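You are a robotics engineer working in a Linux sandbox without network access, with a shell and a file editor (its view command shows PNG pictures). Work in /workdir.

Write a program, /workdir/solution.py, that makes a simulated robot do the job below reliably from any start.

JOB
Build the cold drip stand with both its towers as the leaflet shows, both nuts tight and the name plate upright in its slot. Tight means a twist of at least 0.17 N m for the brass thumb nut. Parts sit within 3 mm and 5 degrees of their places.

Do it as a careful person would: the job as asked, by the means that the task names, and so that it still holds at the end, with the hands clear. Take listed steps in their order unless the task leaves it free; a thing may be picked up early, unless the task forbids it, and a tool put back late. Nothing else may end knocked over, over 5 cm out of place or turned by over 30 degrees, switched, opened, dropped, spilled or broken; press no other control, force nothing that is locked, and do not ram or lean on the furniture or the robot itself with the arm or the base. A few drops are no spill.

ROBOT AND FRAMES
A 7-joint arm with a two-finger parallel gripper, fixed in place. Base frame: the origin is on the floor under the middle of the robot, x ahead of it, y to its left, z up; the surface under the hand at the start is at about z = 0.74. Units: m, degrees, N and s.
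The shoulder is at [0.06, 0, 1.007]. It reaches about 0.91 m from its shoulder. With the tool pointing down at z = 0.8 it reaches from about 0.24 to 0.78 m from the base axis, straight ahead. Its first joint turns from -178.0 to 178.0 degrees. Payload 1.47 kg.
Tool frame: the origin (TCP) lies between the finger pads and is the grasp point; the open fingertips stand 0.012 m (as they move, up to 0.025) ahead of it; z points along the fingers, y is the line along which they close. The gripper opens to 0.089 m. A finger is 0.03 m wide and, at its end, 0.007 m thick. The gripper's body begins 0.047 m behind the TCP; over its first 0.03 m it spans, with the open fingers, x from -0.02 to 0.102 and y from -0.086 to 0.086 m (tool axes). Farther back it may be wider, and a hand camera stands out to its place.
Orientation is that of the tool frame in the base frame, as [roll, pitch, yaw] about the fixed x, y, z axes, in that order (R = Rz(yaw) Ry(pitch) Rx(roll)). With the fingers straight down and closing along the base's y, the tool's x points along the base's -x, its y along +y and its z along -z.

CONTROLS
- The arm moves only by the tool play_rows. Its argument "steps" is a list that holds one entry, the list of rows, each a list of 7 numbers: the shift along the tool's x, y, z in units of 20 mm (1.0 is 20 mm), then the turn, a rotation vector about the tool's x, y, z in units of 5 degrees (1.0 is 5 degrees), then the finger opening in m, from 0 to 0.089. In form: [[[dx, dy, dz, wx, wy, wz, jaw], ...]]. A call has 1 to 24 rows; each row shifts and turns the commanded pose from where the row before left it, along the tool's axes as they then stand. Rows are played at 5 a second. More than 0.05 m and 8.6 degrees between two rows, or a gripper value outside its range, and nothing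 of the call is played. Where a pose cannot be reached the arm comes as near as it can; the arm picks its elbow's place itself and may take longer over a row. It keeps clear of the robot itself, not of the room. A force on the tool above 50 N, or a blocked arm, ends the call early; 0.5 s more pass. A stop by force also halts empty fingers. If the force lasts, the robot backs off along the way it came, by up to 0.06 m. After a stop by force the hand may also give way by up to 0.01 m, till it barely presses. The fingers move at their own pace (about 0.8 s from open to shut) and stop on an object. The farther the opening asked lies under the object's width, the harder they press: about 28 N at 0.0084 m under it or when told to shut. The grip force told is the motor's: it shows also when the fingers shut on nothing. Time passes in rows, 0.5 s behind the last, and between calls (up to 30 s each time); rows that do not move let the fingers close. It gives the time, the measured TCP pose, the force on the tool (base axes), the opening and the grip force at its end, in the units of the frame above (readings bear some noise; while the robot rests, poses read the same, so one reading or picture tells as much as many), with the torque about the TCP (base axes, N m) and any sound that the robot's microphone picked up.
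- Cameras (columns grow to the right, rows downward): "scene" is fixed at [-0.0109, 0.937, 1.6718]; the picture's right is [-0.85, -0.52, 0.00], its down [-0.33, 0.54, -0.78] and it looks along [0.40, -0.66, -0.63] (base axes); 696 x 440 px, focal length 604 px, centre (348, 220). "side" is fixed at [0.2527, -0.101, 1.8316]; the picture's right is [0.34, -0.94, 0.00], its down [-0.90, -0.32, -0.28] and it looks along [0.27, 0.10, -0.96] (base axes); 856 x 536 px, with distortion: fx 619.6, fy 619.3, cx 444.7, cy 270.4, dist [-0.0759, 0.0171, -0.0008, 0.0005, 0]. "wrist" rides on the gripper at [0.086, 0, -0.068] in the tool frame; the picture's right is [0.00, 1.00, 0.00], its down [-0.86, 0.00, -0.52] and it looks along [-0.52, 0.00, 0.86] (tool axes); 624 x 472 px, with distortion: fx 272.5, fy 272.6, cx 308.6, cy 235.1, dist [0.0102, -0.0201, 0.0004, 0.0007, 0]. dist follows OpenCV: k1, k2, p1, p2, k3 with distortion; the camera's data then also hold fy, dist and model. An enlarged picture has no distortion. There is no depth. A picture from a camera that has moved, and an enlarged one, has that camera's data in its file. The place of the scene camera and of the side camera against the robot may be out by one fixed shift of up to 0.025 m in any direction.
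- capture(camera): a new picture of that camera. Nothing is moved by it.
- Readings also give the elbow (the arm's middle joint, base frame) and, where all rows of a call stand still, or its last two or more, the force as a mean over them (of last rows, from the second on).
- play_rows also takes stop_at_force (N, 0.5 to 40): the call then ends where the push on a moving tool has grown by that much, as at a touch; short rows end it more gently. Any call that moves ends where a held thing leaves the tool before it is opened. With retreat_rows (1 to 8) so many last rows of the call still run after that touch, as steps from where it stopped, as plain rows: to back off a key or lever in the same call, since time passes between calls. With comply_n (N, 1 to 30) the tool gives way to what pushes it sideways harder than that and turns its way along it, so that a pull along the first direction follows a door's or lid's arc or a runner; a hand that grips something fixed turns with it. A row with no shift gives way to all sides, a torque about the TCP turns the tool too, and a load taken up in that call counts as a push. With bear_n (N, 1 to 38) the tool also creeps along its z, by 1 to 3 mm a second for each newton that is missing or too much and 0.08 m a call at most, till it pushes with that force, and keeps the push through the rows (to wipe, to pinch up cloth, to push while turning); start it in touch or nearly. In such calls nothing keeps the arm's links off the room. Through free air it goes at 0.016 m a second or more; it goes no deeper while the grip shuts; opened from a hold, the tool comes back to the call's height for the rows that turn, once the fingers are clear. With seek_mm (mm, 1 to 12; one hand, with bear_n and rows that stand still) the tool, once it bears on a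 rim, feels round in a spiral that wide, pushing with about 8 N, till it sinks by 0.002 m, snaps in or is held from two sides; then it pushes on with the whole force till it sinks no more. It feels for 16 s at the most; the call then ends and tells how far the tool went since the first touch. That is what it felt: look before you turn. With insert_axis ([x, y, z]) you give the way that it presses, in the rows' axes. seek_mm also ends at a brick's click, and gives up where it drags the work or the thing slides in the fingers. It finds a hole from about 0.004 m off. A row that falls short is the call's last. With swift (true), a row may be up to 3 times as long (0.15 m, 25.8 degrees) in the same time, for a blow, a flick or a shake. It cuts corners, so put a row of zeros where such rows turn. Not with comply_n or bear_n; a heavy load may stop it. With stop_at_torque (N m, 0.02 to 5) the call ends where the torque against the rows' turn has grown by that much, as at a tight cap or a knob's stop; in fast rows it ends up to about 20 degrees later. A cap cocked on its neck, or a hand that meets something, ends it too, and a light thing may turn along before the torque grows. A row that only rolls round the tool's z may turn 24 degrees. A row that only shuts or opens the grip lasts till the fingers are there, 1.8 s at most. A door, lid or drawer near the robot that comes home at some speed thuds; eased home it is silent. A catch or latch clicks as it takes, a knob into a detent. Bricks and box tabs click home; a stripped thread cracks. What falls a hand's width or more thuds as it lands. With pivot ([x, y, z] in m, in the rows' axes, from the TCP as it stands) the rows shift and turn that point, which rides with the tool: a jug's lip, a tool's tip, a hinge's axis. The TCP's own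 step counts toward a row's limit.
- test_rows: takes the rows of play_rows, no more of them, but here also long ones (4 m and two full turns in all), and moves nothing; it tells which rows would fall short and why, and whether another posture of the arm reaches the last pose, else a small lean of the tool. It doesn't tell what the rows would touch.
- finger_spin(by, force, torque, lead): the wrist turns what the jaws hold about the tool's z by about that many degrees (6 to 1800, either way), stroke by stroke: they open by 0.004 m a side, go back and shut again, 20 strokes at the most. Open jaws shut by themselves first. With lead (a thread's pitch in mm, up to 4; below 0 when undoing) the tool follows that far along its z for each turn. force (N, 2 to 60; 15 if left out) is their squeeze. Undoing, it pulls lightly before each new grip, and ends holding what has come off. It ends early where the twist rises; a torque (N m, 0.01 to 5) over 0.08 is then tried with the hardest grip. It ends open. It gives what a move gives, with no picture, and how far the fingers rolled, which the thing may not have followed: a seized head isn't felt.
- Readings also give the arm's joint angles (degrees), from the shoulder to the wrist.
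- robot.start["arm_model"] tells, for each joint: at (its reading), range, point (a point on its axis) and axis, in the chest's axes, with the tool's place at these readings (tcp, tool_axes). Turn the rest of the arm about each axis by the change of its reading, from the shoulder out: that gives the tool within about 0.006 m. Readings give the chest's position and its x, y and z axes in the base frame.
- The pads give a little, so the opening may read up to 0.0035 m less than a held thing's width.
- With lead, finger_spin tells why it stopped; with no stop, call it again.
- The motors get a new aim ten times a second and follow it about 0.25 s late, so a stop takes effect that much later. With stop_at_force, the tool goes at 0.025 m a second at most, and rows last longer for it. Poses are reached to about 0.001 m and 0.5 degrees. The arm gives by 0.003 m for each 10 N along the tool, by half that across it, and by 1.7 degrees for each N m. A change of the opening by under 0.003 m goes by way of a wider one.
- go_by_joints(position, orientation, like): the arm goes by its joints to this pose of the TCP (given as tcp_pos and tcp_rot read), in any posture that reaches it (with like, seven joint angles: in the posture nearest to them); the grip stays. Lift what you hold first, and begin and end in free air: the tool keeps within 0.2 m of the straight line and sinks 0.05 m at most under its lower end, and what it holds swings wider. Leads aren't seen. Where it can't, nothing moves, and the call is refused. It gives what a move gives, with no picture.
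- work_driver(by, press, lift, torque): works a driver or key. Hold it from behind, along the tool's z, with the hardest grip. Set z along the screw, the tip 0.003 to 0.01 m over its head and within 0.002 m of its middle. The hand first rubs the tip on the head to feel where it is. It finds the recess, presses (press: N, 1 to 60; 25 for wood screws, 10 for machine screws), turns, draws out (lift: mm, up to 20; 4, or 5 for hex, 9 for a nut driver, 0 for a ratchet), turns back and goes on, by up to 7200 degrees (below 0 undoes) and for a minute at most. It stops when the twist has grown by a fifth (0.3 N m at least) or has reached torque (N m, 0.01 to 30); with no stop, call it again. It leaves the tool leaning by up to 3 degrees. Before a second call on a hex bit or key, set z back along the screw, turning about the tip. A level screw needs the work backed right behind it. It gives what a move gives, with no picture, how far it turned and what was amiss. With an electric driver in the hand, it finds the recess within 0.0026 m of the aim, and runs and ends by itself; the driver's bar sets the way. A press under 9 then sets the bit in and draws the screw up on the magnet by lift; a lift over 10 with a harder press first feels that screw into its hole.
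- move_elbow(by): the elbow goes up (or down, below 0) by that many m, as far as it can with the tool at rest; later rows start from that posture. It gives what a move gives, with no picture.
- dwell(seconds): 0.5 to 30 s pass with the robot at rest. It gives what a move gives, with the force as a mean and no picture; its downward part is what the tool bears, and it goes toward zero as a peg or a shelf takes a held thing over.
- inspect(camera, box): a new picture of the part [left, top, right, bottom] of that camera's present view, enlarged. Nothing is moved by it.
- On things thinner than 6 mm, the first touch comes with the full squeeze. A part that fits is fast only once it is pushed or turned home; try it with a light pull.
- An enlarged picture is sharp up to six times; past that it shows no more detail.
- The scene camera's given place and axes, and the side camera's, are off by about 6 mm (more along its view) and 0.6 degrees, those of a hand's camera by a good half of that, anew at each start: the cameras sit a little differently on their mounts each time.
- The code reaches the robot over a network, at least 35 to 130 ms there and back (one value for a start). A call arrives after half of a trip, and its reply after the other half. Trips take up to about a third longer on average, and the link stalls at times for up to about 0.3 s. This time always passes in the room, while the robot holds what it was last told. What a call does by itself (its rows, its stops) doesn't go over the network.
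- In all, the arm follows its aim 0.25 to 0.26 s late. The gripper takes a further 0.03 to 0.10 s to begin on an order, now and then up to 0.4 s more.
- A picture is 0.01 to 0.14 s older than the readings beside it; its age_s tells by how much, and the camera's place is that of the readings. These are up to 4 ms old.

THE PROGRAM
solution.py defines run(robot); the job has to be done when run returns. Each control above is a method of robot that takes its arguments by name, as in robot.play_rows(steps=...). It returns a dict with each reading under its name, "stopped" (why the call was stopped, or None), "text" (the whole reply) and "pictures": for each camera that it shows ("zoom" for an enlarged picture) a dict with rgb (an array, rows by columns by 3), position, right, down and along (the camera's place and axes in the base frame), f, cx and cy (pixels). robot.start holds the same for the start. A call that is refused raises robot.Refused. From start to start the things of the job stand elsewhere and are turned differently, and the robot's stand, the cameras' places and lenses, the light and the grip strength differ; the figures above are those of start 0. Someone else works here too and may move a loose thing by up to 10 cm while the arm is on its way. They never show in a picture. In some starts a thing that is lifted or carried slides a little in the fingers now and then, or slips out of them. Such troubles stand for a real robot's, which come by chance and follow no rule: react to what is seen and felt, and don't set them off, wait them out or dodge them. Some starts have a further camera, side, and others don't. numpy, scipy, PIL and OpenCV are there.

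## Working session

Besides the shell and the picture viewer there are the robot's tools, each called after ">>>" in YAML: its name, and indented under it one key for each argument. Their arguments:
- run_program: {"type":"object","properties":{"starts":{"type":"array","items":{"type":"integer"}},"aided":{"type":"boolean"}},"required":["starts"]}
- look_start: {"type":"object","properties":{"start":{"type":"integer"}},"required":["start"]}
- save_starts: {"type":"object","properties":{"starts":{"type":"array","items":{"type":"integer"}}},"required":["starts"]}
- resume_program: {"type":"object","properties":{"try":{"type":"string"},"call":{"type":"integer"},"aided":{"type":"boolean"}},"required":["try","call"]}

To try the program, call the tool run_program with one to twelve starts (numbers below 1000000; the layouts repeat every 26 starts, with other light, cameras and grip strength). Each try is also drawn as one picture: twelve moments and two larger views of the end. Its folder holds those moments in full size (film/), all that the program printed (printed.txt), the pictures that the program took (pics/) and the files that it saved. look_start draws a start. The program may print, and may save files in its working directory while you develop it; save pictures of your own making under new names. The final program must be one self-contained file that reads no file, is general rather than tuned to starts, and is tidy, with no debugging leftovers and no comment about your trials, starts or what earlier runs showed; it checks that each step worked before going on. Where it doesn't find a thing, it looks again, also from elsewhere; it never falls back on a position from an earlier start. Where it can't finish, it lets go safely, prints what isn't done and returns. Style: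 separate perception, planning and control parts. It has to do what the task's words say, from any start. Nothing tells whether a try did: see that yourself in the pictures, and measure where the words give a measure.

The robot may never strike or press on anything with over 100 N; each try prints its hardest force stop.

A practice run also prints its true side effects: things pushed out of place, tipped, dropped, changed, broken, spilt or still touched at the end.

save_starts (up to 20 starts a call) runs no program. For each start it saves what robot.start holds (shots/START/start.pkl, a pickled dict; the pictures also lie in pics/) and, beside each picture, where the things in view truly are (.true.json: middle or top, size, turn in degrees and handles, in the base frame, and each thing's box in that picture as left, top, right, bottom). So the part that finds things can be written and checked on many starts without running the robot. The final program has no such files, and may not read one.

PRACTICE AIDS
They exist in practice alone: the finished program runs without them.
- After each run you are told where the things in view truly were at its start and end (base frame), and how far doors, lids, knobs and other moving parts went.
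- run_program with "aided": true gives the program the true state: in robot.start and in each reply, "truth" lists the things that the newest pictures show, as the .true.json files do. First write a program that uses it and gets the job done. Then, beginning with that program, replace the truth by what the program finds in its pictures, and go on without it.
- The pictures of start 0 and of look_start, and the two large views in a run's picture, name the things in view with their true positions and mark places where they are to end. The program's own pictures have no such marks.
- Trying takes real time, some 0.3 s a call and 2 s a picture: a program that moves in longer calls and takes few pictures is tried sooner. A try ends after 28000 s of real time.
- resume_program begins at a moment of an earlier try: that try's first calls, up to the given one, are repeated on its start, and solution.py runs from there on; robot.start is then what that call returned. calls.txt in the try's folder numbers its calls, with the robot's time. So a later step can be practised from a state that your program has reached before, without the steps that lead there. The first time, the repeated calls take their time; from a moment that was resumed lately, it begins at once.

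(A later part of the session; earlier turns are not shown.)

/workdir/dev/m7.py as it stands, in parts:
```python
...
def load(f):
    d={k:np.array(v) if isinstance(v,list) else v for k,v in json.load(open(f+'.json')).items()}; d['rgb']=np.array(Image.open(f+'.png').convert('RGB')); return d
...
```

View /workdir/pics/a.png

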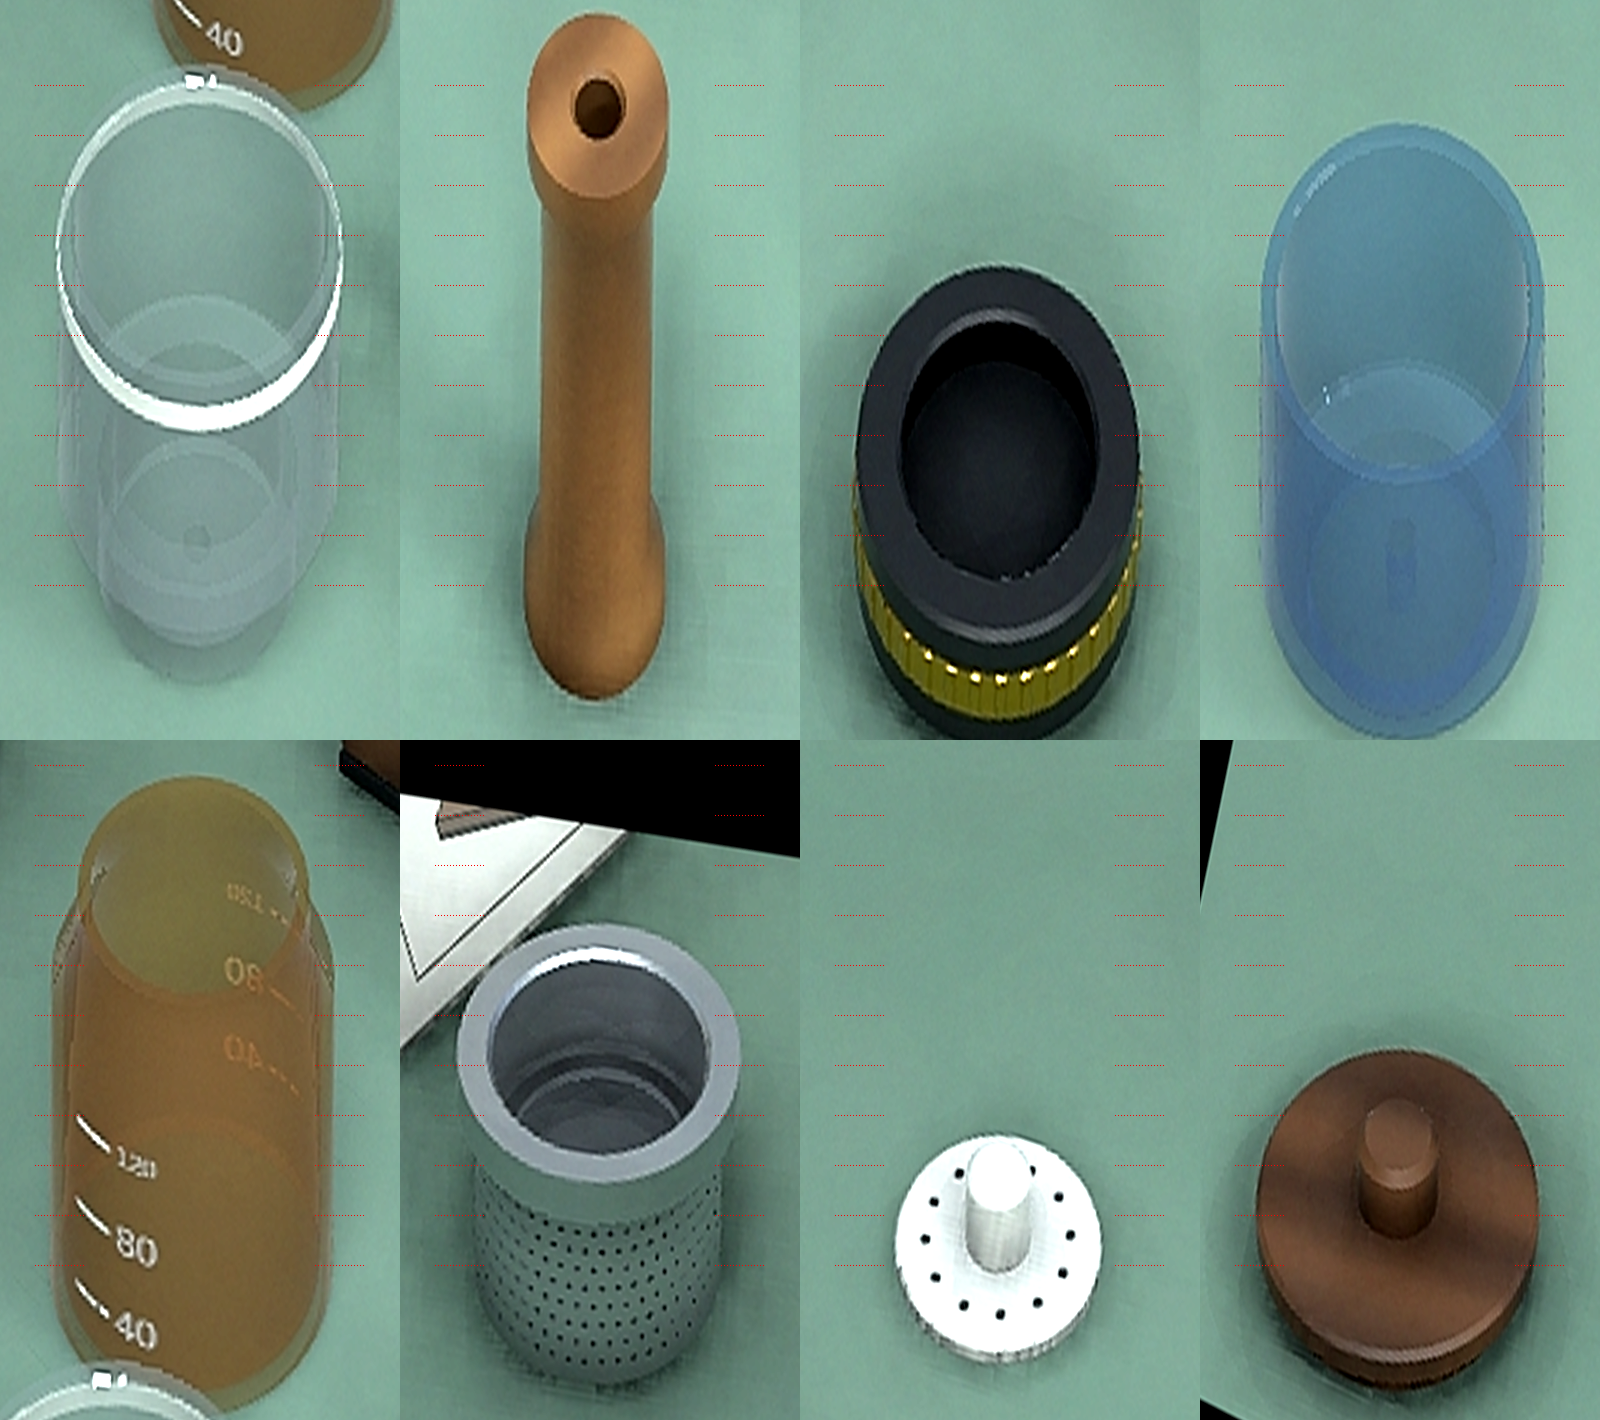

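```bash
cd /workdir && ls -la . dev runs pics | head -120 && cat dev/base0.py
```

```text
.:
total 44
drwxr-xr-x  7 agent agent 4096 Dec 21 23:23 .
drwxr-xr-x 22 root  root  4096 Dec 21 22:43 ..
drwxr-xr-x  2 agent agent 4096 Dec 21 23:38 dev
-rw-r--r--  1 agent agent  553 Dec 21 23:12 mont.py
drwxr-xr-x  2 agent agent 4096 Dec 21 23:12 pics
drwxr-xr-x 13 agent agent 4096 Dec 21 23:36 runs
drwxr-xr-x 28 agent agent 4096 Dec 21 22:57 shots
-rw-r--r--  1 agent agent 5262 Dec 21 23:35 solution.py
drwxr-xr-x  3 agent agent 4096 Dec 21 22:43 start0

dev:
total 44
drwxr-xr-x 2 agent agent 4096 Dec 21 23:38 .
drwxr-xr-x 7 agent agent 4096 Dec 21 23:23 ..
-rw-r--r-- 1 agent agent 3533 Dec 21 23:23 base0.py
-rw-r--r-- 1 agent agent  332 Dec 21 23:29 fit0.pkl
-rw-r--r-- 1 agent agent  924 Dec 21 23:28 m1.py
-rw-r--r-- 1 agent agent 3866 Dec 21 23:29 m2.py
-rw-r--r-- 1 agent agent 2139 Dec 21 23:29 m3.py
-rw-r--r-- 1 agent agent 1112 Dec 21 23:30 m4.py
-rw-r--r-- 1 agent agent  987 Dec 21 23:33 m5.py
-rw-r--r-- 1 agent agent 1449 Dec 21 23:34 m6.py
-rw-r--r-- 1 agent agent 2223 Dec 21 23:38 m7.py

pics:
total 23656
drwxr-xr-x 2 agent agent    4096 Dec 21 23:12 .
drwxr-xr-x 7 agent agent    4096 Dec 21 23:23 ..
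-rw-r--r-- 1 agent agent 2042560 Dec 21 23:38 a.png
-rw-r--r-- 1 agent agent 3307843 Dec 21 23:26 b.png
-rw-r--r-- 1 agent agent 1882147 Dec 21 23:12 c.png
-rw-r--r-- 1 agent agent 2999382 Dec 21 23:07 m_scene_0.png
-rw-r--r-- 1 agent agent 2996707 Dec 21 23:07 m_scene_1.png
-rw-r--r-- 1 agent agent 2713114 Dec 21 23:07 m_scene_2.png
-rw-r--r-- 1 agent agent 2880518 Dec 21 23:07 m_side_0.png
-rw-r--r-- 1 agent agent 2867388 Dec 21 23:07 m_side_1.png
-rw-r--r-- 1 agent agent 2503673 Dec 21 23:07 m_side_2.png

runs:
total 52
drwxr-xr-x 13 agent agent 4096 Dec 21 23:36 .
drwxr-xr-x  7 agent agent 4096 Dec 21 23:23 ..
drwxr-xr-x  4 agent agent 4096 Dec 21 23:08 003_start0
drwxr-xr-x  3 agent agent 4096 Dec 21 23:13 004_start17
drwxr-xr-x  4 agent agent 4096 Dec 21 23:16 005_start0
drwxr-xr-x  4 agent agent 4096 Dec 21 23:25 006_start0
drwxr-xr-x  4 agent agent 4096 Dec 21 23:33 007_start0
drwxr-xr-x  4 agent agent 4096 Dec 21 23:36 008_start0
drwxr-xr-x  4 agent agent 4096 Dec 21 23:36 008_start1
drwxr-xr-x  4 agent agent 4096 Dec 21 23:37 008_start2
drwxr-xr-x  4 agent agent 4096 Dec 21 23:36 008_start3
drwxr-xr-x  4 agent agent 4096 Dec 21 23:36 008_start4
drwxr-xr-x  4 agent agent 4096 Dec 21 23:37 008_start5
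import time, pickle, numpy as np
from scipy.spatial.transform import Rotation as Rot
def pose_of(r): return np.array(r['tcp_pos'],float), Rot.from_euler('xyz',r['tcp_rot'],degrees=True).as_matrix()
def down(yaw,tilt=0.):
    """tool x azimuth yaw; tilt>0 swings the fingers toward +x side"""
    return (Rot.from_euler('z',yaw,degrees=True)*Rot.from_euler('y',-tilt,degrees=True)*Rot.from_euler('x',180,degrees=True)).as_matrix()
class Arm:
    def __init__(s,robot):
        s.robot=robot; s.last=robot.start; s.jaw=0.089
    def rows(s,p1,R1,step=0.045,turn=8.,p0=None,R0=None):
        if p0 is None: p0,R0=pose_of(s.last)
        w=Rot.from_matrix(R0.T@R1).as_rotvec()
        n=int(max(1,np.ceil(np.linalg.norm(p1-p0)/step),np.ceil(np.degrees(np.linalg.norm(w))/turn)))
        out=[];R=R0
        for i in range(n):
            out.append(list(R.T@(p1-p0)/n/0.02)+list(np.degrees(w)/n/5)+[s.jaw])
            R=R@Rot.from_rotvec(w/n).as_matrix()
        return [[float(v) for v in r] for r in out]
    def play(s,rows,**k):
        for i in range(0,len(rows),24):
            t=time.time(); s.last=s.robot.play_rows(steps=[rows[i:i+24]],**k); s.dt=time.time()-t
            if s.last['stopped']: break
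        return s.last
    def move(s,p,R,step=0.045,turn=8.,**k):
        p=np.array(p,float)
        r=s.play(s.rows(p,R,step,turn),**k)
        q,Q=pose_of(r)
        print('move',np.round(p,4),'err',np.round((q-p)*1000,1),'rot',np.round(np.degrees(Rot.from_matrix(Q@R.T).as_rotvec()),2),'J',r['joint angles'],'F',r['ft_force'],'t',r['t'],'real %.1f'%s.dt,list(r.get('pictures',{})),r['stopped'])
        return r
    def grip(s,w,n=1):
        s.jaw=w; r=s.play([[0,0,0,0,0,0,w]]*n); print('grip',w,r['gripper_width'],r['grip_force'],r['ft_force'],r['tcp_pos'],r['t'],r['stopped']); return r
def wrap(a): return (a+180)%360-180
def like(p,R):
    az=np.degrees(np.arctan2(p[1],p[0]-0.06)); yaw=np.degrees(np.arctan2(R[1,1],R[0,1]))+90
    return [float(v) for v in (az,10,0,100,0,80,wrap(az-yaw))]
def jgo(a,p,R):
    p=np.array(p,float); t=time.time()
    r=a.last=a.robot.go_by_joints(position=[float(v) for v in p],orientation=[float(v) for v in Rot.from_matrix(R).as_euler('xyz',degrees=True)],like=like(p,R))
    q,Q=pose_of(r)
    print('jgo',np.round(p,4),'err',np.round((q-p)*1000,1),'rot',np.round(np.degrees(Rot.from_matrix(Q@R.T).as_rotvec()),2),'J',r['joint angles'],'t',r['t'],'real %.1f'%(time.time()-t),r['stopped'])
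    return r
def proj(pic,P):
    d=np.atleast_2d(P)-pic['position']
    z=d@pic['along']; return np.stack([pic['f']*(d@pic['right'])/z+pic['cx'],pic['f']*(d@pic['down'])/z+pic['cy']],1)
CAMP=np.array([0.087,0,-0.0705]); CAMA=np.array([-0.5185,0,0.8551])
class Shots:
    def __init__(s,a): s.a=a; s.all=[]; s.full=None
    def shot(s,tag='',at=None,rad=0.05):
        r=s.a.robot.capture(camera='wrist') if at is None else None
        if at is not None:
            p,R=pose_of(s.a.last)
            pic=dict(position=p+R@CAMP,along=R@CAMA,right=R[:,1],down=R@np.array([-0.8551,0,-0.5185]),f=272.5,cx=308.6,cy=235.1)
            u,v=proj(pic,np.array(at))[0]; h=272.5*rad/((np.array(at)-pic['position'])@pic['along'])
            box=[int(max(0,u-h*1.32)),int(max(0,v-h)),int(min(624,u+h*1.32)),int(min(472,v+h))]
            r=s.a.robot.inspect(camera='wrist',box=box)
        p=list(r['pictures'].values())[0]
        s.all.append(dict(p,tag=tag,tcp_pos=s.a.last['tcp_pos'],tcp_rot=s.a.last['tcp_rot'],joints=s.a.last['joint angles']))
        pickle.dump(s.all,open('shots.pkl','wb'))
```

View /workdir/start0/pics/000_scene.png

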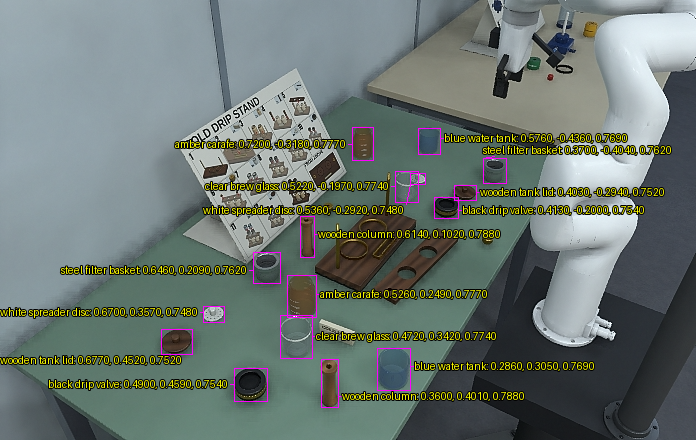

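```bash
cd /workdir && cat solution.py | sed -n 55,200p; echo ------; cat dev/m2.py; echo ------; cat dev/m3.py; echo -----; cat dev/m6.py; echo ----; cat dev/m7.py; cat mont.py; ls runs/006_start0 runs/006_start0/pics | head -70
```

```text
            r=s.a.robot.inspect(camera='wrist',box=box)
        p=list(r['pictures'].values())[0]
        s.all.append(dict(p,tag=tag,tcp_pos=s.a.last['tcp_pos'],tcp_rot=s.a.last['tcp_rot'],joints=s.a.last['joint angles']))
        pickle.dump(s.all,open('shots.pkl','wb'))
import cv2
def table(s):
    res=.005
    X,Y=np.meshgrid(np.arange(-.5,1.4,res),np.arange(-1.25,1.25,res),indexing='ij')
    d=np.stack([X,Y,X*0+.74],-1)-s['position']; w=d@s['along']; x=(d@s['right'])/w; y=(d@s['down'])/w
    L=np.log(cv2.remap(s['rgb'],(s['f']*x+s['cx']-.5).astype('f4'),(s['f']*y+s['cy']-.5).astype('f4'),cv2.INTER_LINEAR).astype('f4')+4)
    g=L[...,1]-(L[...,0]+L[...,2])/2
    m=cv2.morphologyEx((g>.09).astype('u1'),cv2.MORPH_OPEN,np.ones((3,3)))
    n,lab,stt,_=cv2.connectedComponentsWithStats(m); m=lab==1+stt[1:,4].argmax()
    (cx,cy),(w,h),a=cv2.minAreaRect(np.stack([X[m],Y[m]],1).astype('f4'))
    if w>h: a+=90
    return np.array([cx,cy]),np.radians((a+90)%180-90)
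def run(robot):
    a=Arm(robot); out=[]
    c,ang=table(robot.start['pictures']['scene']); e=np.array([np.cos(ang),np.sin(ang)]); n=np.array([-e[1],e[0]])
    st=[(-.18,v) for v in (-.42,-.14,.14,.42)]+[(.08,v) for v in (.42,.14,-.14,-.42)]
    for u,v in st:
        g=c+u*e+v*n-[.06,0]; r=np.linalg.norm(g); az=np.degrees(np.arctan2(g[1],g[0]))
        rc=np.clip(r,.42,.76); tilt=15+np.degrees(np.arctan2(r-rc,.43))
        R=down(az,tilt); cam=np.r_[g/r*rc+[.06,0],1.17]
        try: jgo(a,cam-R@CAMP,R)
        except robot.Refused as ex: print('REFUSED',r,ex); continue
        p=robot.inspect(camera='wrist',box=[104,0,520,314])['pictures']['zoom']
        out.append(dict(p,tcp_pos=a.last['tcp_pos'],tcp_rot=a.last['tcp_rot'],tag='zoom'))
        if abs(v)<.2 and u>0:
            p=robot.capture(camera='wrist')['pictures']['wrist']
            out.append(dict(p,tcp_pos=a.last['tcp_pos'],tcp_rot=a.last['tcp_rot'],tag='full'))
    pickle.dump(dict(table=(c,ang),shots=out),open('shots.pkl','wb'))
    print('\n'*1500)
------
import sys;FP=float(sys.argv[1])
import pickle,numpy as np,cv2
from scipy.spatial.transform import Rotation as Rot
from scipy.optimize import least_squares
np.set_printoptions(suppress=True,precision=2,linewidth=170)
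S=pickle.load(open('runs/006_start0/shots.pkl','rb'))
Rs=[Rot.from_euler('xyz',s['tcp_rot'],degrees=True).as_matrix() for s in S]
A=np.vstack([np.hstack([R,np.eye(3)]) for R in Rs]); b=np.hstack([s['position']-s['tcp_pos'] for s in S])*1000
x=np.linalg.lstsq(A,b,rcond=None)[0]; print(x); res=(b-A@x).reshape(-1,3); print(res.std(0)); print(res[[0,1]+list(range(22,35))].T)
# stand fit
names='x y yaw top hl front back ringx ringy ri ro ringtop slotl sloty0 sloty1 slottop'.split()
g0=np.array([517,20,-.3,760,127,-69,43,42,0,29.5,31.7,766,39,-63,-45,768.])
def model(g):
    d=dict(zip(names,g)); P=[];N=[]
    a=np.linspace(0,2*np.pi,60,endpoint=False); u=np.stack([np.cos(a),np.sin(a),0*a],1)
    for sg in (-1,1):
        c=np.array([0,sg*d['ringx'],d['ringtop']])
        P+=[c+u*d['ro'],c+u*d['ri']]; N+=[u,-u]
    def rect(x0,x1,hl,z,n):
        t=np.linspace(-.93,.93,n); m=np.linspace(.1,.9,n//2); 
        for xx,sg in((x0,-1),(x1,1)):
            P.append(np.stack([xx+0*t,t*hl,z+0*t],1)); N.append(np.tile([sg,0,0],(n,1)))
        for sg in(-1,1):
            P.append(np.stack([x0+(x1-x0)*m,sg*hl+0*m,z+0*m],1)); N.append(np.tile([0,sg,0],(len(m),1)))
    rect(d['front'],d['back'],d['hl'],d['top'],40); rect(d['sloty0'],d['sloty1'],d['slotl'],d['slottop'],16)
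    R=Rot.from_euler('z',d['yaw'],degrees=True).as_matrix()
    return (np.vstack(P)@R.T+[d['x'],d['y'],0])/1000,np.vstack(N)@R.T
V=[s for s in S if s['tag']=='basezoom']
def cam(s,c,mode):
    Rc=np.stack([s['right'],s['down'],s['along']],1); C=s['position']
    return C+Rc@c[:3]/1000,Rc@Rot.from_rotvec(np.radians(c[3:6])).as_matrix()
def proj(s,c,P,e=None):
    C,R=cam(s,c,0)
    if e is not None: C=C+e/1000
    d=(P-C)@R
    return d[:,:2]/d[:,2:]*s['f']*(1+c[6]/100)+[s['cx']-.5,s['cy']-.5]
p=np.r_[g0,np.zeros(7)]; n=len(g0)
for w in (12,10,8,6,4,3,3):
    M=[]
    for s in V:
        P,N=model(p[:n]); C,_=cam(s,p[n:],0)
        keep=((P-C)*N).sum(1)>0.002
        T=np.cross([0,0,1],N); uv=proj(s,p[n:],P); t=proj(s,p[n:],P+T*1e-4)-uv; t/=np.linalg.norm(t,axis=1)[:,None]; nn=np.stack([t[:,1],-t[:,0]],1)
        keep&=(uv>w+2).all(1)&(uv<[622-w,440-w]).all(1)
        o=np.arange(-w,w+.1,.25); Q=(uv[:,None]+nn[:,None]*o[None,:,None]).astype('f4')
        im=cv2.GaussianBlur(s['rgb'].astype('f4'),(0,0),.7)
        v=cv2.remap(im,Q[...,0],Q[...,1],cv2.INTER_CUBIC); dv=v[:,4:]-v[:,:-4]; sg=np.sign(((proj(s,p[n:],P+N*1e-4)-uv)*nn).sum(1))[:,None]
        wood=(np.arange(len(P))>=240)&(np.arange(len(P))<360)
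        gr=np.where(wood[:,None],dv@[-.5,.5,.5],-dv@[.5,.8,-.6])*sg
        k=gr.argmax(1); keep&=(k>0)&(k<gr.shape[1]-1)&(gr.max(1)>8)
        M.append((keep,nn,uv+nn*o[2:-2][k][:,None]))
    def f(p,split=False):
        P,_=model(p[:n]); r=[((proj(s,p[n:],P)-q)*nn).sum(1)[k] for s,(k,nn,q) in zip(V,M)]
        return r if split else np.r_[np.hstack(r),p[n:]*0.05,p[8],p[-1]*FP]
    r=least_squares(f,p,loss='cauchy',f_scale=w/8); p=r.x
    print(w,len(r.fun),np.median(abs(r.fun)))
print(dict(zip(names,np.round(p[:n],2).tolist())),p[n:])
print(np.sqrt(np.diag(np.linalg.inv(r.jac.T@r.jac)))*0.4)
P,_=model(p[:n])
for s,(k,nn,q) in zip(V,M):
    rr=least_squares(lambda e:((proj(s,p[n:],P,e)-q)*nn).sum(1)[k],np.zeros(3),loss='cauchy',f_scale=.4); print(rr.x,np.median(abs(rr.fun)),s['tcp_pos'])
pickle.dump(p,open('dev/fit0.pkl','wb'))

ims=[]
for s,(k,nn,q) in list(zip(V,M))[1:7:3]:
    im=cv2.resize(s['rgb'],None,fx=1.5,fy=1.5,interpolation=cv2.INTER_CUBIC)
    for u in proj(s,p[n:],P)[k]: cv2.circle(im,tuple(np.int32(((u+.5)*1.5-.5)*16)),12,(255,0,0),-1,cv2.LINE_AA,4)
    ims.append(im)
cv2.imwrite('pics/a.png',np.hstack(ims)[...,::-1])
------
import pickle,numpy as np,cv2
from scipy.spatial.transform import Rotation as Rot
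from scipy.optimize import least_squares
from scipy.signal import find_peaks
np.set_printoptions(suppress=True,precision=2,linewidth=170)
S=pickle.load(open('runs/006_start0/shots.pkl','rb')); p=pickle.load(open('dev/fit0.pkl','rb')); c=p[16:]
def cam(s):
    Rc=np.stack([s['right'],s['down'],s['along']],1)
    return s['position']+Rc@c[:3]/1000,Rc@Rot.from_rotvec(np.radians(c[3:6])).as_matrix()
def proj(s,P):
    C,R=cam(s); d=(P-C)@R; return d[...,:2]/d[...,2:]*s['f']+[s['cx']-.5,s['cy']-.5]
def ray(s,uv):
    C,R=cam(s); d=R@np.array([(uv[0]-s['cx']+.5)/s['f'],(uv[1]-s['cy']+.5)/s['f'],1]); return C,d/np.linalg.norm(d)
def back(s,uv,z):
    C,d=ray(s,uv); return C+d*(z-C[2])/d[2]
def tri(obs):
    A=0;b=0
    for s,uv in obs:
        C,d=ray(s,uv); M=np.eye(3)-np.outer(d,d); A=A+M; b=b+M@C
    return np.linalg.solve(A,b)
def samp(s,P):
    q=proj(s,P).astype('f4'); return cv2.remap(s['rgb'].astype('f4'),q[...,0],q[...,1],cv2.INTER_CUBIC)
if __name__=='__main__':
  for i,uv,z in ((22,(317,238),.815),(23,(313,231),.836),(24,(317,235),.808),(25,(312,237),.784),(26,(315,240),.743),(26,(315,240),.757),(27,(317,238),.769),(28,(316,234),.798),(30,(314,238),.752),(30,(314,238),.764),(31,(493,166),.754)):
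    s=S[i]; P=back(s,uv,z); r=np.arange(0,.032,.00005); a=np.linspace(0,2*np.pi,90)
    Q=P+np.stack([r[None]*np.cos(a)[:,None],r[None]*np.sin(a)[:,None],0*r[None]*a[:,None]],-1)
    v=samp(s,Q); g=np.linalg.norm(v[:,4:]-v[:,:-4],axis=2).mean(0); k,_=find_peaks(g,prominence=.8)
    print(s['tag'],P*1000,'camz %.0f'%(cam(s)[0][2]*1000),[(round(r[j+2]*1000,2),int(g[j])) for j in k])
  n=tri([(S[31],(493,166)),(S[32],(274.5,165))]); print('nut',n*1000)
  print('nut foot',back(S[32],(274.5,55),.74)*1000)
  for z in (.768,.77,.772):
    Q=[back(S[33],u,z) for u in ((223.5,221),(542,235),(540.5,279),(222,265))]; print(z,np.linalg.norm(Q[0]-Q[1])*1000,np.linalg.norm(Q[1]-Q[2])*1000,np.mean(Q,0))
  cv2.imwrite('pics/a.png',np.hstack([cv2.resize(S[i]['rgb'],None,fx=1.5,fy=1.5,interpolation=cv2.INTER_CUBIC) for i in (34,8)])[...,::-1])
-----
import pickle,numpy as np,cv2,json
res=.005
X,Y=np.meshgrid(np.arange(-.5,1.4,res),np.arange(-1.25,1.25,res),indexing='ij')
def ortho(s,z=.74):
    d=np.stack([X,Y,X*0+z],-1)-s['position']; w=d@s['along']; x=(d@s['right'])/w; y=(d@s['down'])/w
    if 'dist' in s:
        r=x*x+y*y; k=1+s['dist'][0]*r+s['dist'][1]*r*r; x=x*k; y=y*k
    return cv2.remap(s['rgb'],(s['f']*x+s['cx']-.5).astype('f4'),(s['f']*y+s['cy']-.5).astype('f4'),cv2.INTER_LINEAR)
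for st in range(26):
    d=pickle.load(open(f'shots/{st}/start.pkl','rb')); o=[]
    for c in('scene','side'):
        im=ortho(d['pictures'][c]).astype('f4')+4; L=np.log(im)
        g=L[...,1]-(L[...,0]+L[...,2])/2
        m=cv2.morphologyEx((g>.09).astype('u1'),cv2.MORPH_OPEN,np.ones((3,3)))
        n,lab,stt,_=cv2.connectedComponentsWithStats(m); m=lab==1+stt[1:,4].argmax()
        (cx,cy),(w,h),a=cv2.minAreaRect(np.stack([X[m],Y[m]],1).astype('f4'))
        if w>h: w,h,a=h,w,a+90
        a=(a+90)%180-90
        o.append('%.2f %.2f %.2fx%.2f %4.0f g%.2f rb%.2f'%(cx,cy,w,h,a,np.median(g[m]),np.median((L[...,0]-L[...,2])[m])))
    P=np.array([t['centre'][:2] for t in json.load(open(f'shots/{st}/pics/000_side.true.json'))['things']])
    e=np.array([np.cos(np.radians(a)),np.sin(np.radians(a))]); n=np.array([-e[1],e[0]])
    print(st,o,'u %.2f %.2f v %.2f %.2f'%((P@e).min(),(P@e).max(),((P-[cx,cy])@n).min(),((P-[cx,cy])@n).max()),'ctr %.2f %.2f'%(np.dot([cx,cy],e),np.dot([cx,cy],n)))
----
import json,numpy as np,cv2,pickle
from PIL import Image
def load(f):
    d={k:np.array(v) if isinstance(v,list) else v for k,v in json.load(open(f+'.json')).items()}; d['rgb']=np.array(Image.open(f+'.png').convert('RGB')); return d
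def ray(s,uv):
    d=s['right']*(uv[0]-s['cx']+.5)/s['f']+s['down']*(uv[1]-s['cy']+.5)/s['f']+s['along']; return s['position'],d/np.linalg.norm(d)
def back(s,uv,z):
    C,d=ray(s,uv); return C+d*(z-C[2])/d[2]
def tri(obs):
    A=0;b=0
    for s,uv in obs:
        C,d=ray(s,uv); M=np.eye(3)-np.outer(d,d); A=A+M; b=b+M@C
    return np.linalg.solve(A,b)
P='runs/003_start0/pics/'
a=load(P+'001_zoom'); sc=load(P+'000_scene')
L=[tri([(a,u),(sc,v)]) for u,v in (((120,366),(250,261)),((595,519),(347,172)),((735,191),(298,68)),((153,18),(183,136)))]
print(np.round(L,3)); print([np.linalg.norm(L[i]-L[i-1]).round(3) for i in range(4)], back(sc,(183,229),.74),back(sc,(250,261),.74),back(sc,(347,172),.74))
s=load(P+'020_zoom')
f0=back(s,(213,248),.74); f1=back(s,(503,355),.74); f2=back(s,(520,330),.74); print('plate',np.linalg.norm(f1-f0),np.linalg.norm(f2-f1))
C,d=ray(s,(503,262)); t=np.linalg.norm((f1-C)[:2])/np.linalg.norm(d[:2]); print((C+t*d)[2]-.74)
ims=[]
for f,items in (('021',((.472,.342,.808,(264,93)),(.36,.401,.836,(380,224)),(.49,.459,.769,(104,273)),(.286,.305,.798,(605,202)))),('022',((.526,.249,.815,(583,144)),(.646,.209,.784,(448,58)),(.67,.357,.757,(243,246)),(.677,.452,.764,(101,350))))):
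    s=load(P+f+'_zoom')
    for x,y,z,uv in items:
        c=back(s,uv,z); v=c-s['position']; v[2]=0; v/=np.linalg.norm(v); e=np.array([v[1],-v[0],0])
        X,Y=np.meshgrid(np.arange(-.04,.04,.0002),np.arange(.135,-.04,-.0002))
        d=np.array([c[0],c[1],.74])+X[...,None]*e+Y[...,None]*[0,0,1]-s['position']; w=d@s['along']
        im=cv2.remap(s['rgb'],(s['f']*(d@s['right'])/w+s['cx']-.5).astype('f4'),(s['f']*(d@s['down'])/w+s['cy']-.5).astype('f4'),cv2.INTER_CUBIC)
        im=np.clip((im.astype('f4')-10)*1.9,0,255).astype('u1')
        for k in range(0,11):
            for xx in (60,340): im[675-k*50,xx-25:xx+25:3]=(255,0,0)
        ims.append(im[:875,:400])
cv2.imwrite('pics/a.png',np.vstack([np.hstack(ims[:4])[90:830],np.hstack(ims[4:])[150:830]])[...,::-1])
import sys
from PIL import Image
def mont(files,out,cols=2,w=None):
    ims=[Image.open(f).convert('RGB') for f in files]
    if w: ims=[im.resize((w,int(im.height*w/im.width)),Image.LANCZOS) for im in ims]
    W=max(i.width for i in ims);H=max(i.height for i in ims)
    rows=(len(ims)+cols-1)//cols
    M=Image.new('RGB',(W*cols,H*rows))
    for i,im in enumerate(ims): M.paste(im,((i%cols)*W,(i//cols)*H))
    M.save(out)
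if __name__=='__main__':
    out,cols,w=sys.argv[1],int(sys.argv[2]),int(sys.argv[3])
    mont(sys.argv[4:],out,cols,w or None)
runs/006_start0:
calls.txt
film
film.png
pics
printed.txt
shots.pkl
solution.py

runs/006_start0/pics:
000_scene.json
000_scene.png
000_side.json
000_side.png
000_wrist.json
000_wrist.png
001_wrist.json
001_wrist.png
003_wrist.json
003_wrist.png
006_wrist.json
006_wrist.png
007_zoom.json
007_zoom.png
009_wrist.json
009_wrist.png
010_zoom.json
010_zoom.png
012_wrist.json
012_wrist.png
013_zoom.json
013_zoom.png
016_wrist.json
016_wrist.png
017_zoom.json
017_zoom.png
019_wrist.json
019_wrist.png
020_zoom.json
020_zoom.png
022_wrist.json
022_wrist.png
023_zoom.json
023_zoom.png
026_wrist.json
026_wrist.png
027_zoom.json
027_zoom.png
029_wrist.json
029_wrist.png
030_zoom.json
030_zoom.png
032_wrist.json
032_wrist.png
033_zoom.json
033_zoom.png
036_wrist.json
036_wrist.png
037_zoom.json
037_zoom.png
039_zoom.json
039_zoom.png
042_zoom.json
042_zoom.png
046_zoom.json
046_zoom.png
049_zoom.json
049_zoom.png
052_zoom.json
052_zoom.png
```

```bash
cd /workdir && python3 -c "
import json
d=json.load(open('shots/0/pics/000_side.true.json'))
for t in d if isinstance(d,list) else d.get('things',d): print(t)
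" | cut -c1-260; python3 -c "
import pickle
s=pickle.load(open('/workdir/shots/0/start.pkl','rb'))
print(s.keys()); print(s['arm_model']); print({k:(v if k!='rgb' else v.shape) for k,v in s['pictures']['wrist'].items()})
"
```

```text
{'name': 'amber carafe', 'centre': [0.526, 0.249, 0.777], 'size': [0.056, 0.056, 0.075], 'yaw': 93.0, 'tilt': 0, 'foot_top_z': [0.74, 0.815], 'box': [288, 220, 326, 260]}
{'name': 'wooden column', 'centre': [0.36, 0.401, 0.788], 'size': [0.028, 0.028, 0.096], 'yaw': -54.0, 'tilt': 0, 'foot_top_z': [0.74, 0.836], 'box': [169, 280, 206, 308]}
{'name': 'clear brew glass', 'centre': [0.472, 0.342, 0.774], 'size': [0.056, 0.056, 0.068], 'yaw': -94.0, 'tilt': 0, 'foot_top_z': [0.74, 0.808], 'box': [226, 230, 266, 268]}
{'name': 'steel filter basket', 'centre': [0.646, 0.209, 0.762], 'size': [0.056, 0.056, 0.044], 'yaw': 23.0, 'tilt': 0, 'foot_top_z': [0.74, 0.784], 'box': [337, 173, 368, 208]}
{'name': 'white spreader disc', 'centre': [0.67, 0.357, 0.748], 'size': [0.041, 0.041, 0.017], 'yaw': 82.0, 'tilt': 0, 'foot_top_z': [0.74, 0.757], 'box': [279, 152, 300, 171]}
{'name': 'black drip valve', 'centre': [0.49, 0.459, 0.754], 'size': [0.056, 0.056, 0.029], 'yaw': -98.0, 'tilt': 0, 'foot_top_z': [0.74, 0.769], 'box': [181, 208, 215, 240]}
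{'name': 'blue water tank', 'centre': [0.286, 0.305, 0.769], 'size': [0.056, 0.056, 0.058], 'yaw': -129.0, 'tilt': 0, 'foot_top_z': [0.74, 0.798], 'box': [201, 336, 243, 372]}
{'name': 'wooden tank lid', 'centre': [0.677, 0.452, 0.752], 'size': [0.056, 0.056, 0.024], 'yaw': 40.0, 'tilt': 0, 'foot_top_z': [0.74, 0.764], 'box': [231, 128, 260, 155]}
{'name': 'amber carafe', 'centre': [0.72, -0.318, 0.777], 'size': [0.056, 0.056, 0.075], 'yaw': -60.0, 'tilt': 0, 'foot_top_z': [0.74, 0.815], 'box': [620, 224, 661, 264]}
{'name': 'wooden column', 'centre': [0.614, 0.102, 0.788], 'size': [0.028, 0.028, 0.096], 'yaw': 71.0, 'tilt': 0, 'foot_top_z': [0.74, 0.836], 'box': [390, 201, 409, 236]}
{'name': 'clear brew glass', 'centre': [0.522, -0.197, 0.774], 'size': [0.056, 0.056, 0.068], 'yaw': -138.0, 'tilt': 0, 'foot_top_z': [0.74, 0.808], 'box': [527, 304, 564, 342]}
{'name': 'steel filter basket', 'centre': [0.37, -0.404, 0.762], 'size': [0.056, 0.056, 0.044], 'yaw': -166.0, 'tilt': 0, 'foot_top_z': [0.74, 0.784], 'box': [616, 442, 633, 468]}
{'name': 'white spreader disc', 'centre': [0.536, -0.292, 0.748], 'size': [0.041, 0.041, 0.017], 'yaw': -97.0, 'tilt': 0, 'foot_top_z': [0.74, 0.757], 'box': [583, 327, 606, 350]}
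{'name': 'black drip valve', 'centre': [0.413, -0.2, 0.754], 'size': [0.056, 0.056, 0.029], 'yaw': -94.0, 'tilt': 0, 'foot_top_z': [0.74, 0.769], 'box': [508, 369, 543, 404]}
{'name': 'blue water tank', 'centre': [0.576, -0.436, 0.769], 'size': [0.056, 0.056, 0.058], 'yaw': -118.0, 'tilt': 0, 'foot_top_z': [0.74, 0.798], 'box': [664, 322, 706, 359]}
{'name': 'wooden tank lid', 'centre': [0.403, -0.294, 0.752], 'size': [0.056, 0.056, 0.024], 'yaw': -18.0, 'tilt': 0, 'foot_top_z': [0.74, 0.764], 'box': [558, 394, 592, 427]}
dict_keys(['stopped', 'text', 't', 'tcp_pos', 'tcp_rot', 'ft_force', 'moment', 'gripper_width', 'grip_force', 'joint angles', 'elbow', 'chest position', 'chest axes', 'pictures', 'arm_model'])
{'at': [-48.7, -1.18, -1.37, 107.72, 0.02, 73.45, 129.86], 'range': [[-175.0, 175.0], [-116.0, 118.0], [-175.0, 175.0], [-3.0, 181.0], [-175.0, 175.0], [-95.0, 178.0], [-175.0, 175.0]], 'point': [[0.06, 0.0, 0.0], [0.06, 0.0, 0.0], [0.056, 0.0045, 0.2929], [0.0897, -0.0357, 0.294], [0.3146, -0.3044, 0.2708], [0.3146, -0.3044, 0.2708], [0.3634, -0.3627, 0.1738]], 'axis': [[0.0, 0.0, 1.0], [0.7513, 0.6599, 0.0], [-0.0136, 0.0155, 0.9998], [0.7669, 0.6418, 0.0005], [0.6153, -0.7351, -0.2846], [0.767, 0.6417, 0.0008], [0.0008, 0.0003, -1.0]], 'slides': [False, False, False, False, False, False, False], 'tcp': [0.3636, -0.3626, 0.024], 'tool_axes': [[-1.0, -0.0009, -0.0008], [-0.0009, 1.0, 0.0003], [0.0008, 0.0003, -1.0]]}
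{'position': array([ 0.2773, -0.3618,  1.1005]), 'right': array([-3.1e-03,  1.0e+00,  5.0e-04]), 'down': array([0.8551, 0.0025, 0.5185]), 'along': array([ 0.5185,  0.0021, -0.8551]), 'f': 272.5, 'cx': 308.6, 'cy': 235.1, 'fy': 272.6, 'dist': array([ 0.0102, -0.0201,  0.0004,  0.0007,  0.    ]), 'model': 'radial', 'age_s': 0.022, 'rgb': (472, 624, 3)}
```

```bash
cd /workdir && python3 -c "
import pickle,numpy as np,cv2
S=pickle.load(open('runs/006_start0/shots.pkl','rb'))
print([(i,s['tag'],s['rgb'].shape) for i,s in enumerate(S)])
D=pickle.load(open('runs/008_start0/shots.pkl','rb'))
ims=[cv2.resize(s['rgb'],(624,472)) for s in D['shots'] if s['tag']=='zoom']
print([s['rgb'].shape for s in D['shots']],[s['f'] for s in D['shots']])
cv2.imwrite('pics/a.png',np.vstack([np.hstack(ims[0:3]),np.hstack(ims[4:7])])[...,::-1])
"; ls runs/003_start0/pics/*.png | head -40
```

```text
[(0, 'start', (472, 624, 3)), (1, 'high', (472, 624, 3)), (2, 'base', (472, 624, 3)), (3, 'basezoom', (471, 624, 3)), (4, 'base', (472, 624, 3)), (5, 'basezoom', (471, 624, 3)), (6, 'base', (472, 624, 3)), (7, 'basezoom', (471, 624, 3)), (8, 'base', (472, 624, 3)), (9, 'basezoom', (471, 624, 3)), (10, 'base', (472, 624, 3)), (11, 'basezoom', (471, 624, 3)), (12, 'base', (472, 624, 3)), (13, 'basezoom', (471, 624, 3)), (14, 'base', (472, 624, 3)), (15, 'basezoom', (471, 624, 3)), (16, 'base', (472, 624, 3)), (17, 'basezoom', (471, 624, 3)), (18, 'base', (472, 624, 3)), (19, 'basezoom', (471, 624, 3)), (20, 'base', (472, 624, 3)), (21, 'basezoom', (471, 624, 3)), (22, 'carafe', (471, 624, 3)), (23, 'column', (471, 624, 3)), (24, 'glass', (471, 624, 3)), (25, 'basket', (471, 624, 3)), (26, 'disc', (471, 624, 3)), (27, 'valve', (471, 624, 3)), (28, 'tank', (471, 624, 3)), (29, 'tank', (471, 624, 3)), (30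, 'lid', (471, 624, 3)), (31, 'nut', (471, 624, 3)), (32, 'nut', (471, 624, 3)), (33, 'plate', (471, 624, 3)), (34, 'shelf', (471, 624, 3))]
[(471, 624, 3), (471, 624, 3), (471, 624, 3), (471, 624, 3), (471, 624, 3), (471, 624, 3), (472, 624, 3), (471, 624, 3), (472, 624, 3), (471, 624, 3)] [398.3, 398.3, 398.3, 398.3, 398.3, 398.3, 272.5, 398.3, 272.5, 398.3]
runs/003_start0/pics/000_scene.png
runs/003_start0/pics/000_side.png
runs/003_start0/pics/000_wrist.png
runs/003_start0/pics/001_zoom.png
runs/003_start0/pics/002_zoom.png
runs/003_start0/pics/003_zoom.png
runs/003_start0/pics/004_zoom.png
runs/003_start0/pics/005_zoom.png
runs/003_start0/pics/006_zoom.png
runs/003_start0/pics/007_zoom.png
runs/003_start0/pics/008_zoom.png
runs/003_start0/pics/009_zoom.png
runs/003_start0/pics/010_zoom.png
runs/003_start0/pics/011_zoom.png
runs/003_start0/pics/012_zoom.png
runs/003_start0/pics/013_zoom.png
runs/003_start0/pics/014_zoom.png
runs/003_start0/pics/015_zoom.png
runs/003_start0/pics/016_zoom.png
runs/003_start0/pics/017_zoom.png
runs/003_start0/pics/018_zoom.png
runs/003_start0/pics/019_zoom.png
runs/003_start0/pics/020_zoom.png
runs/003_start0/pics/021_zoom.png
runs/003_start0/pics/022_zoom.png
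runs/003_start0/pics/023_zoom.png
runs/003_start0/pics/024_zoom.png
runs/003_start0/pics/025_zoom.png
runs/003_start0/pics/026_zoom.png
```

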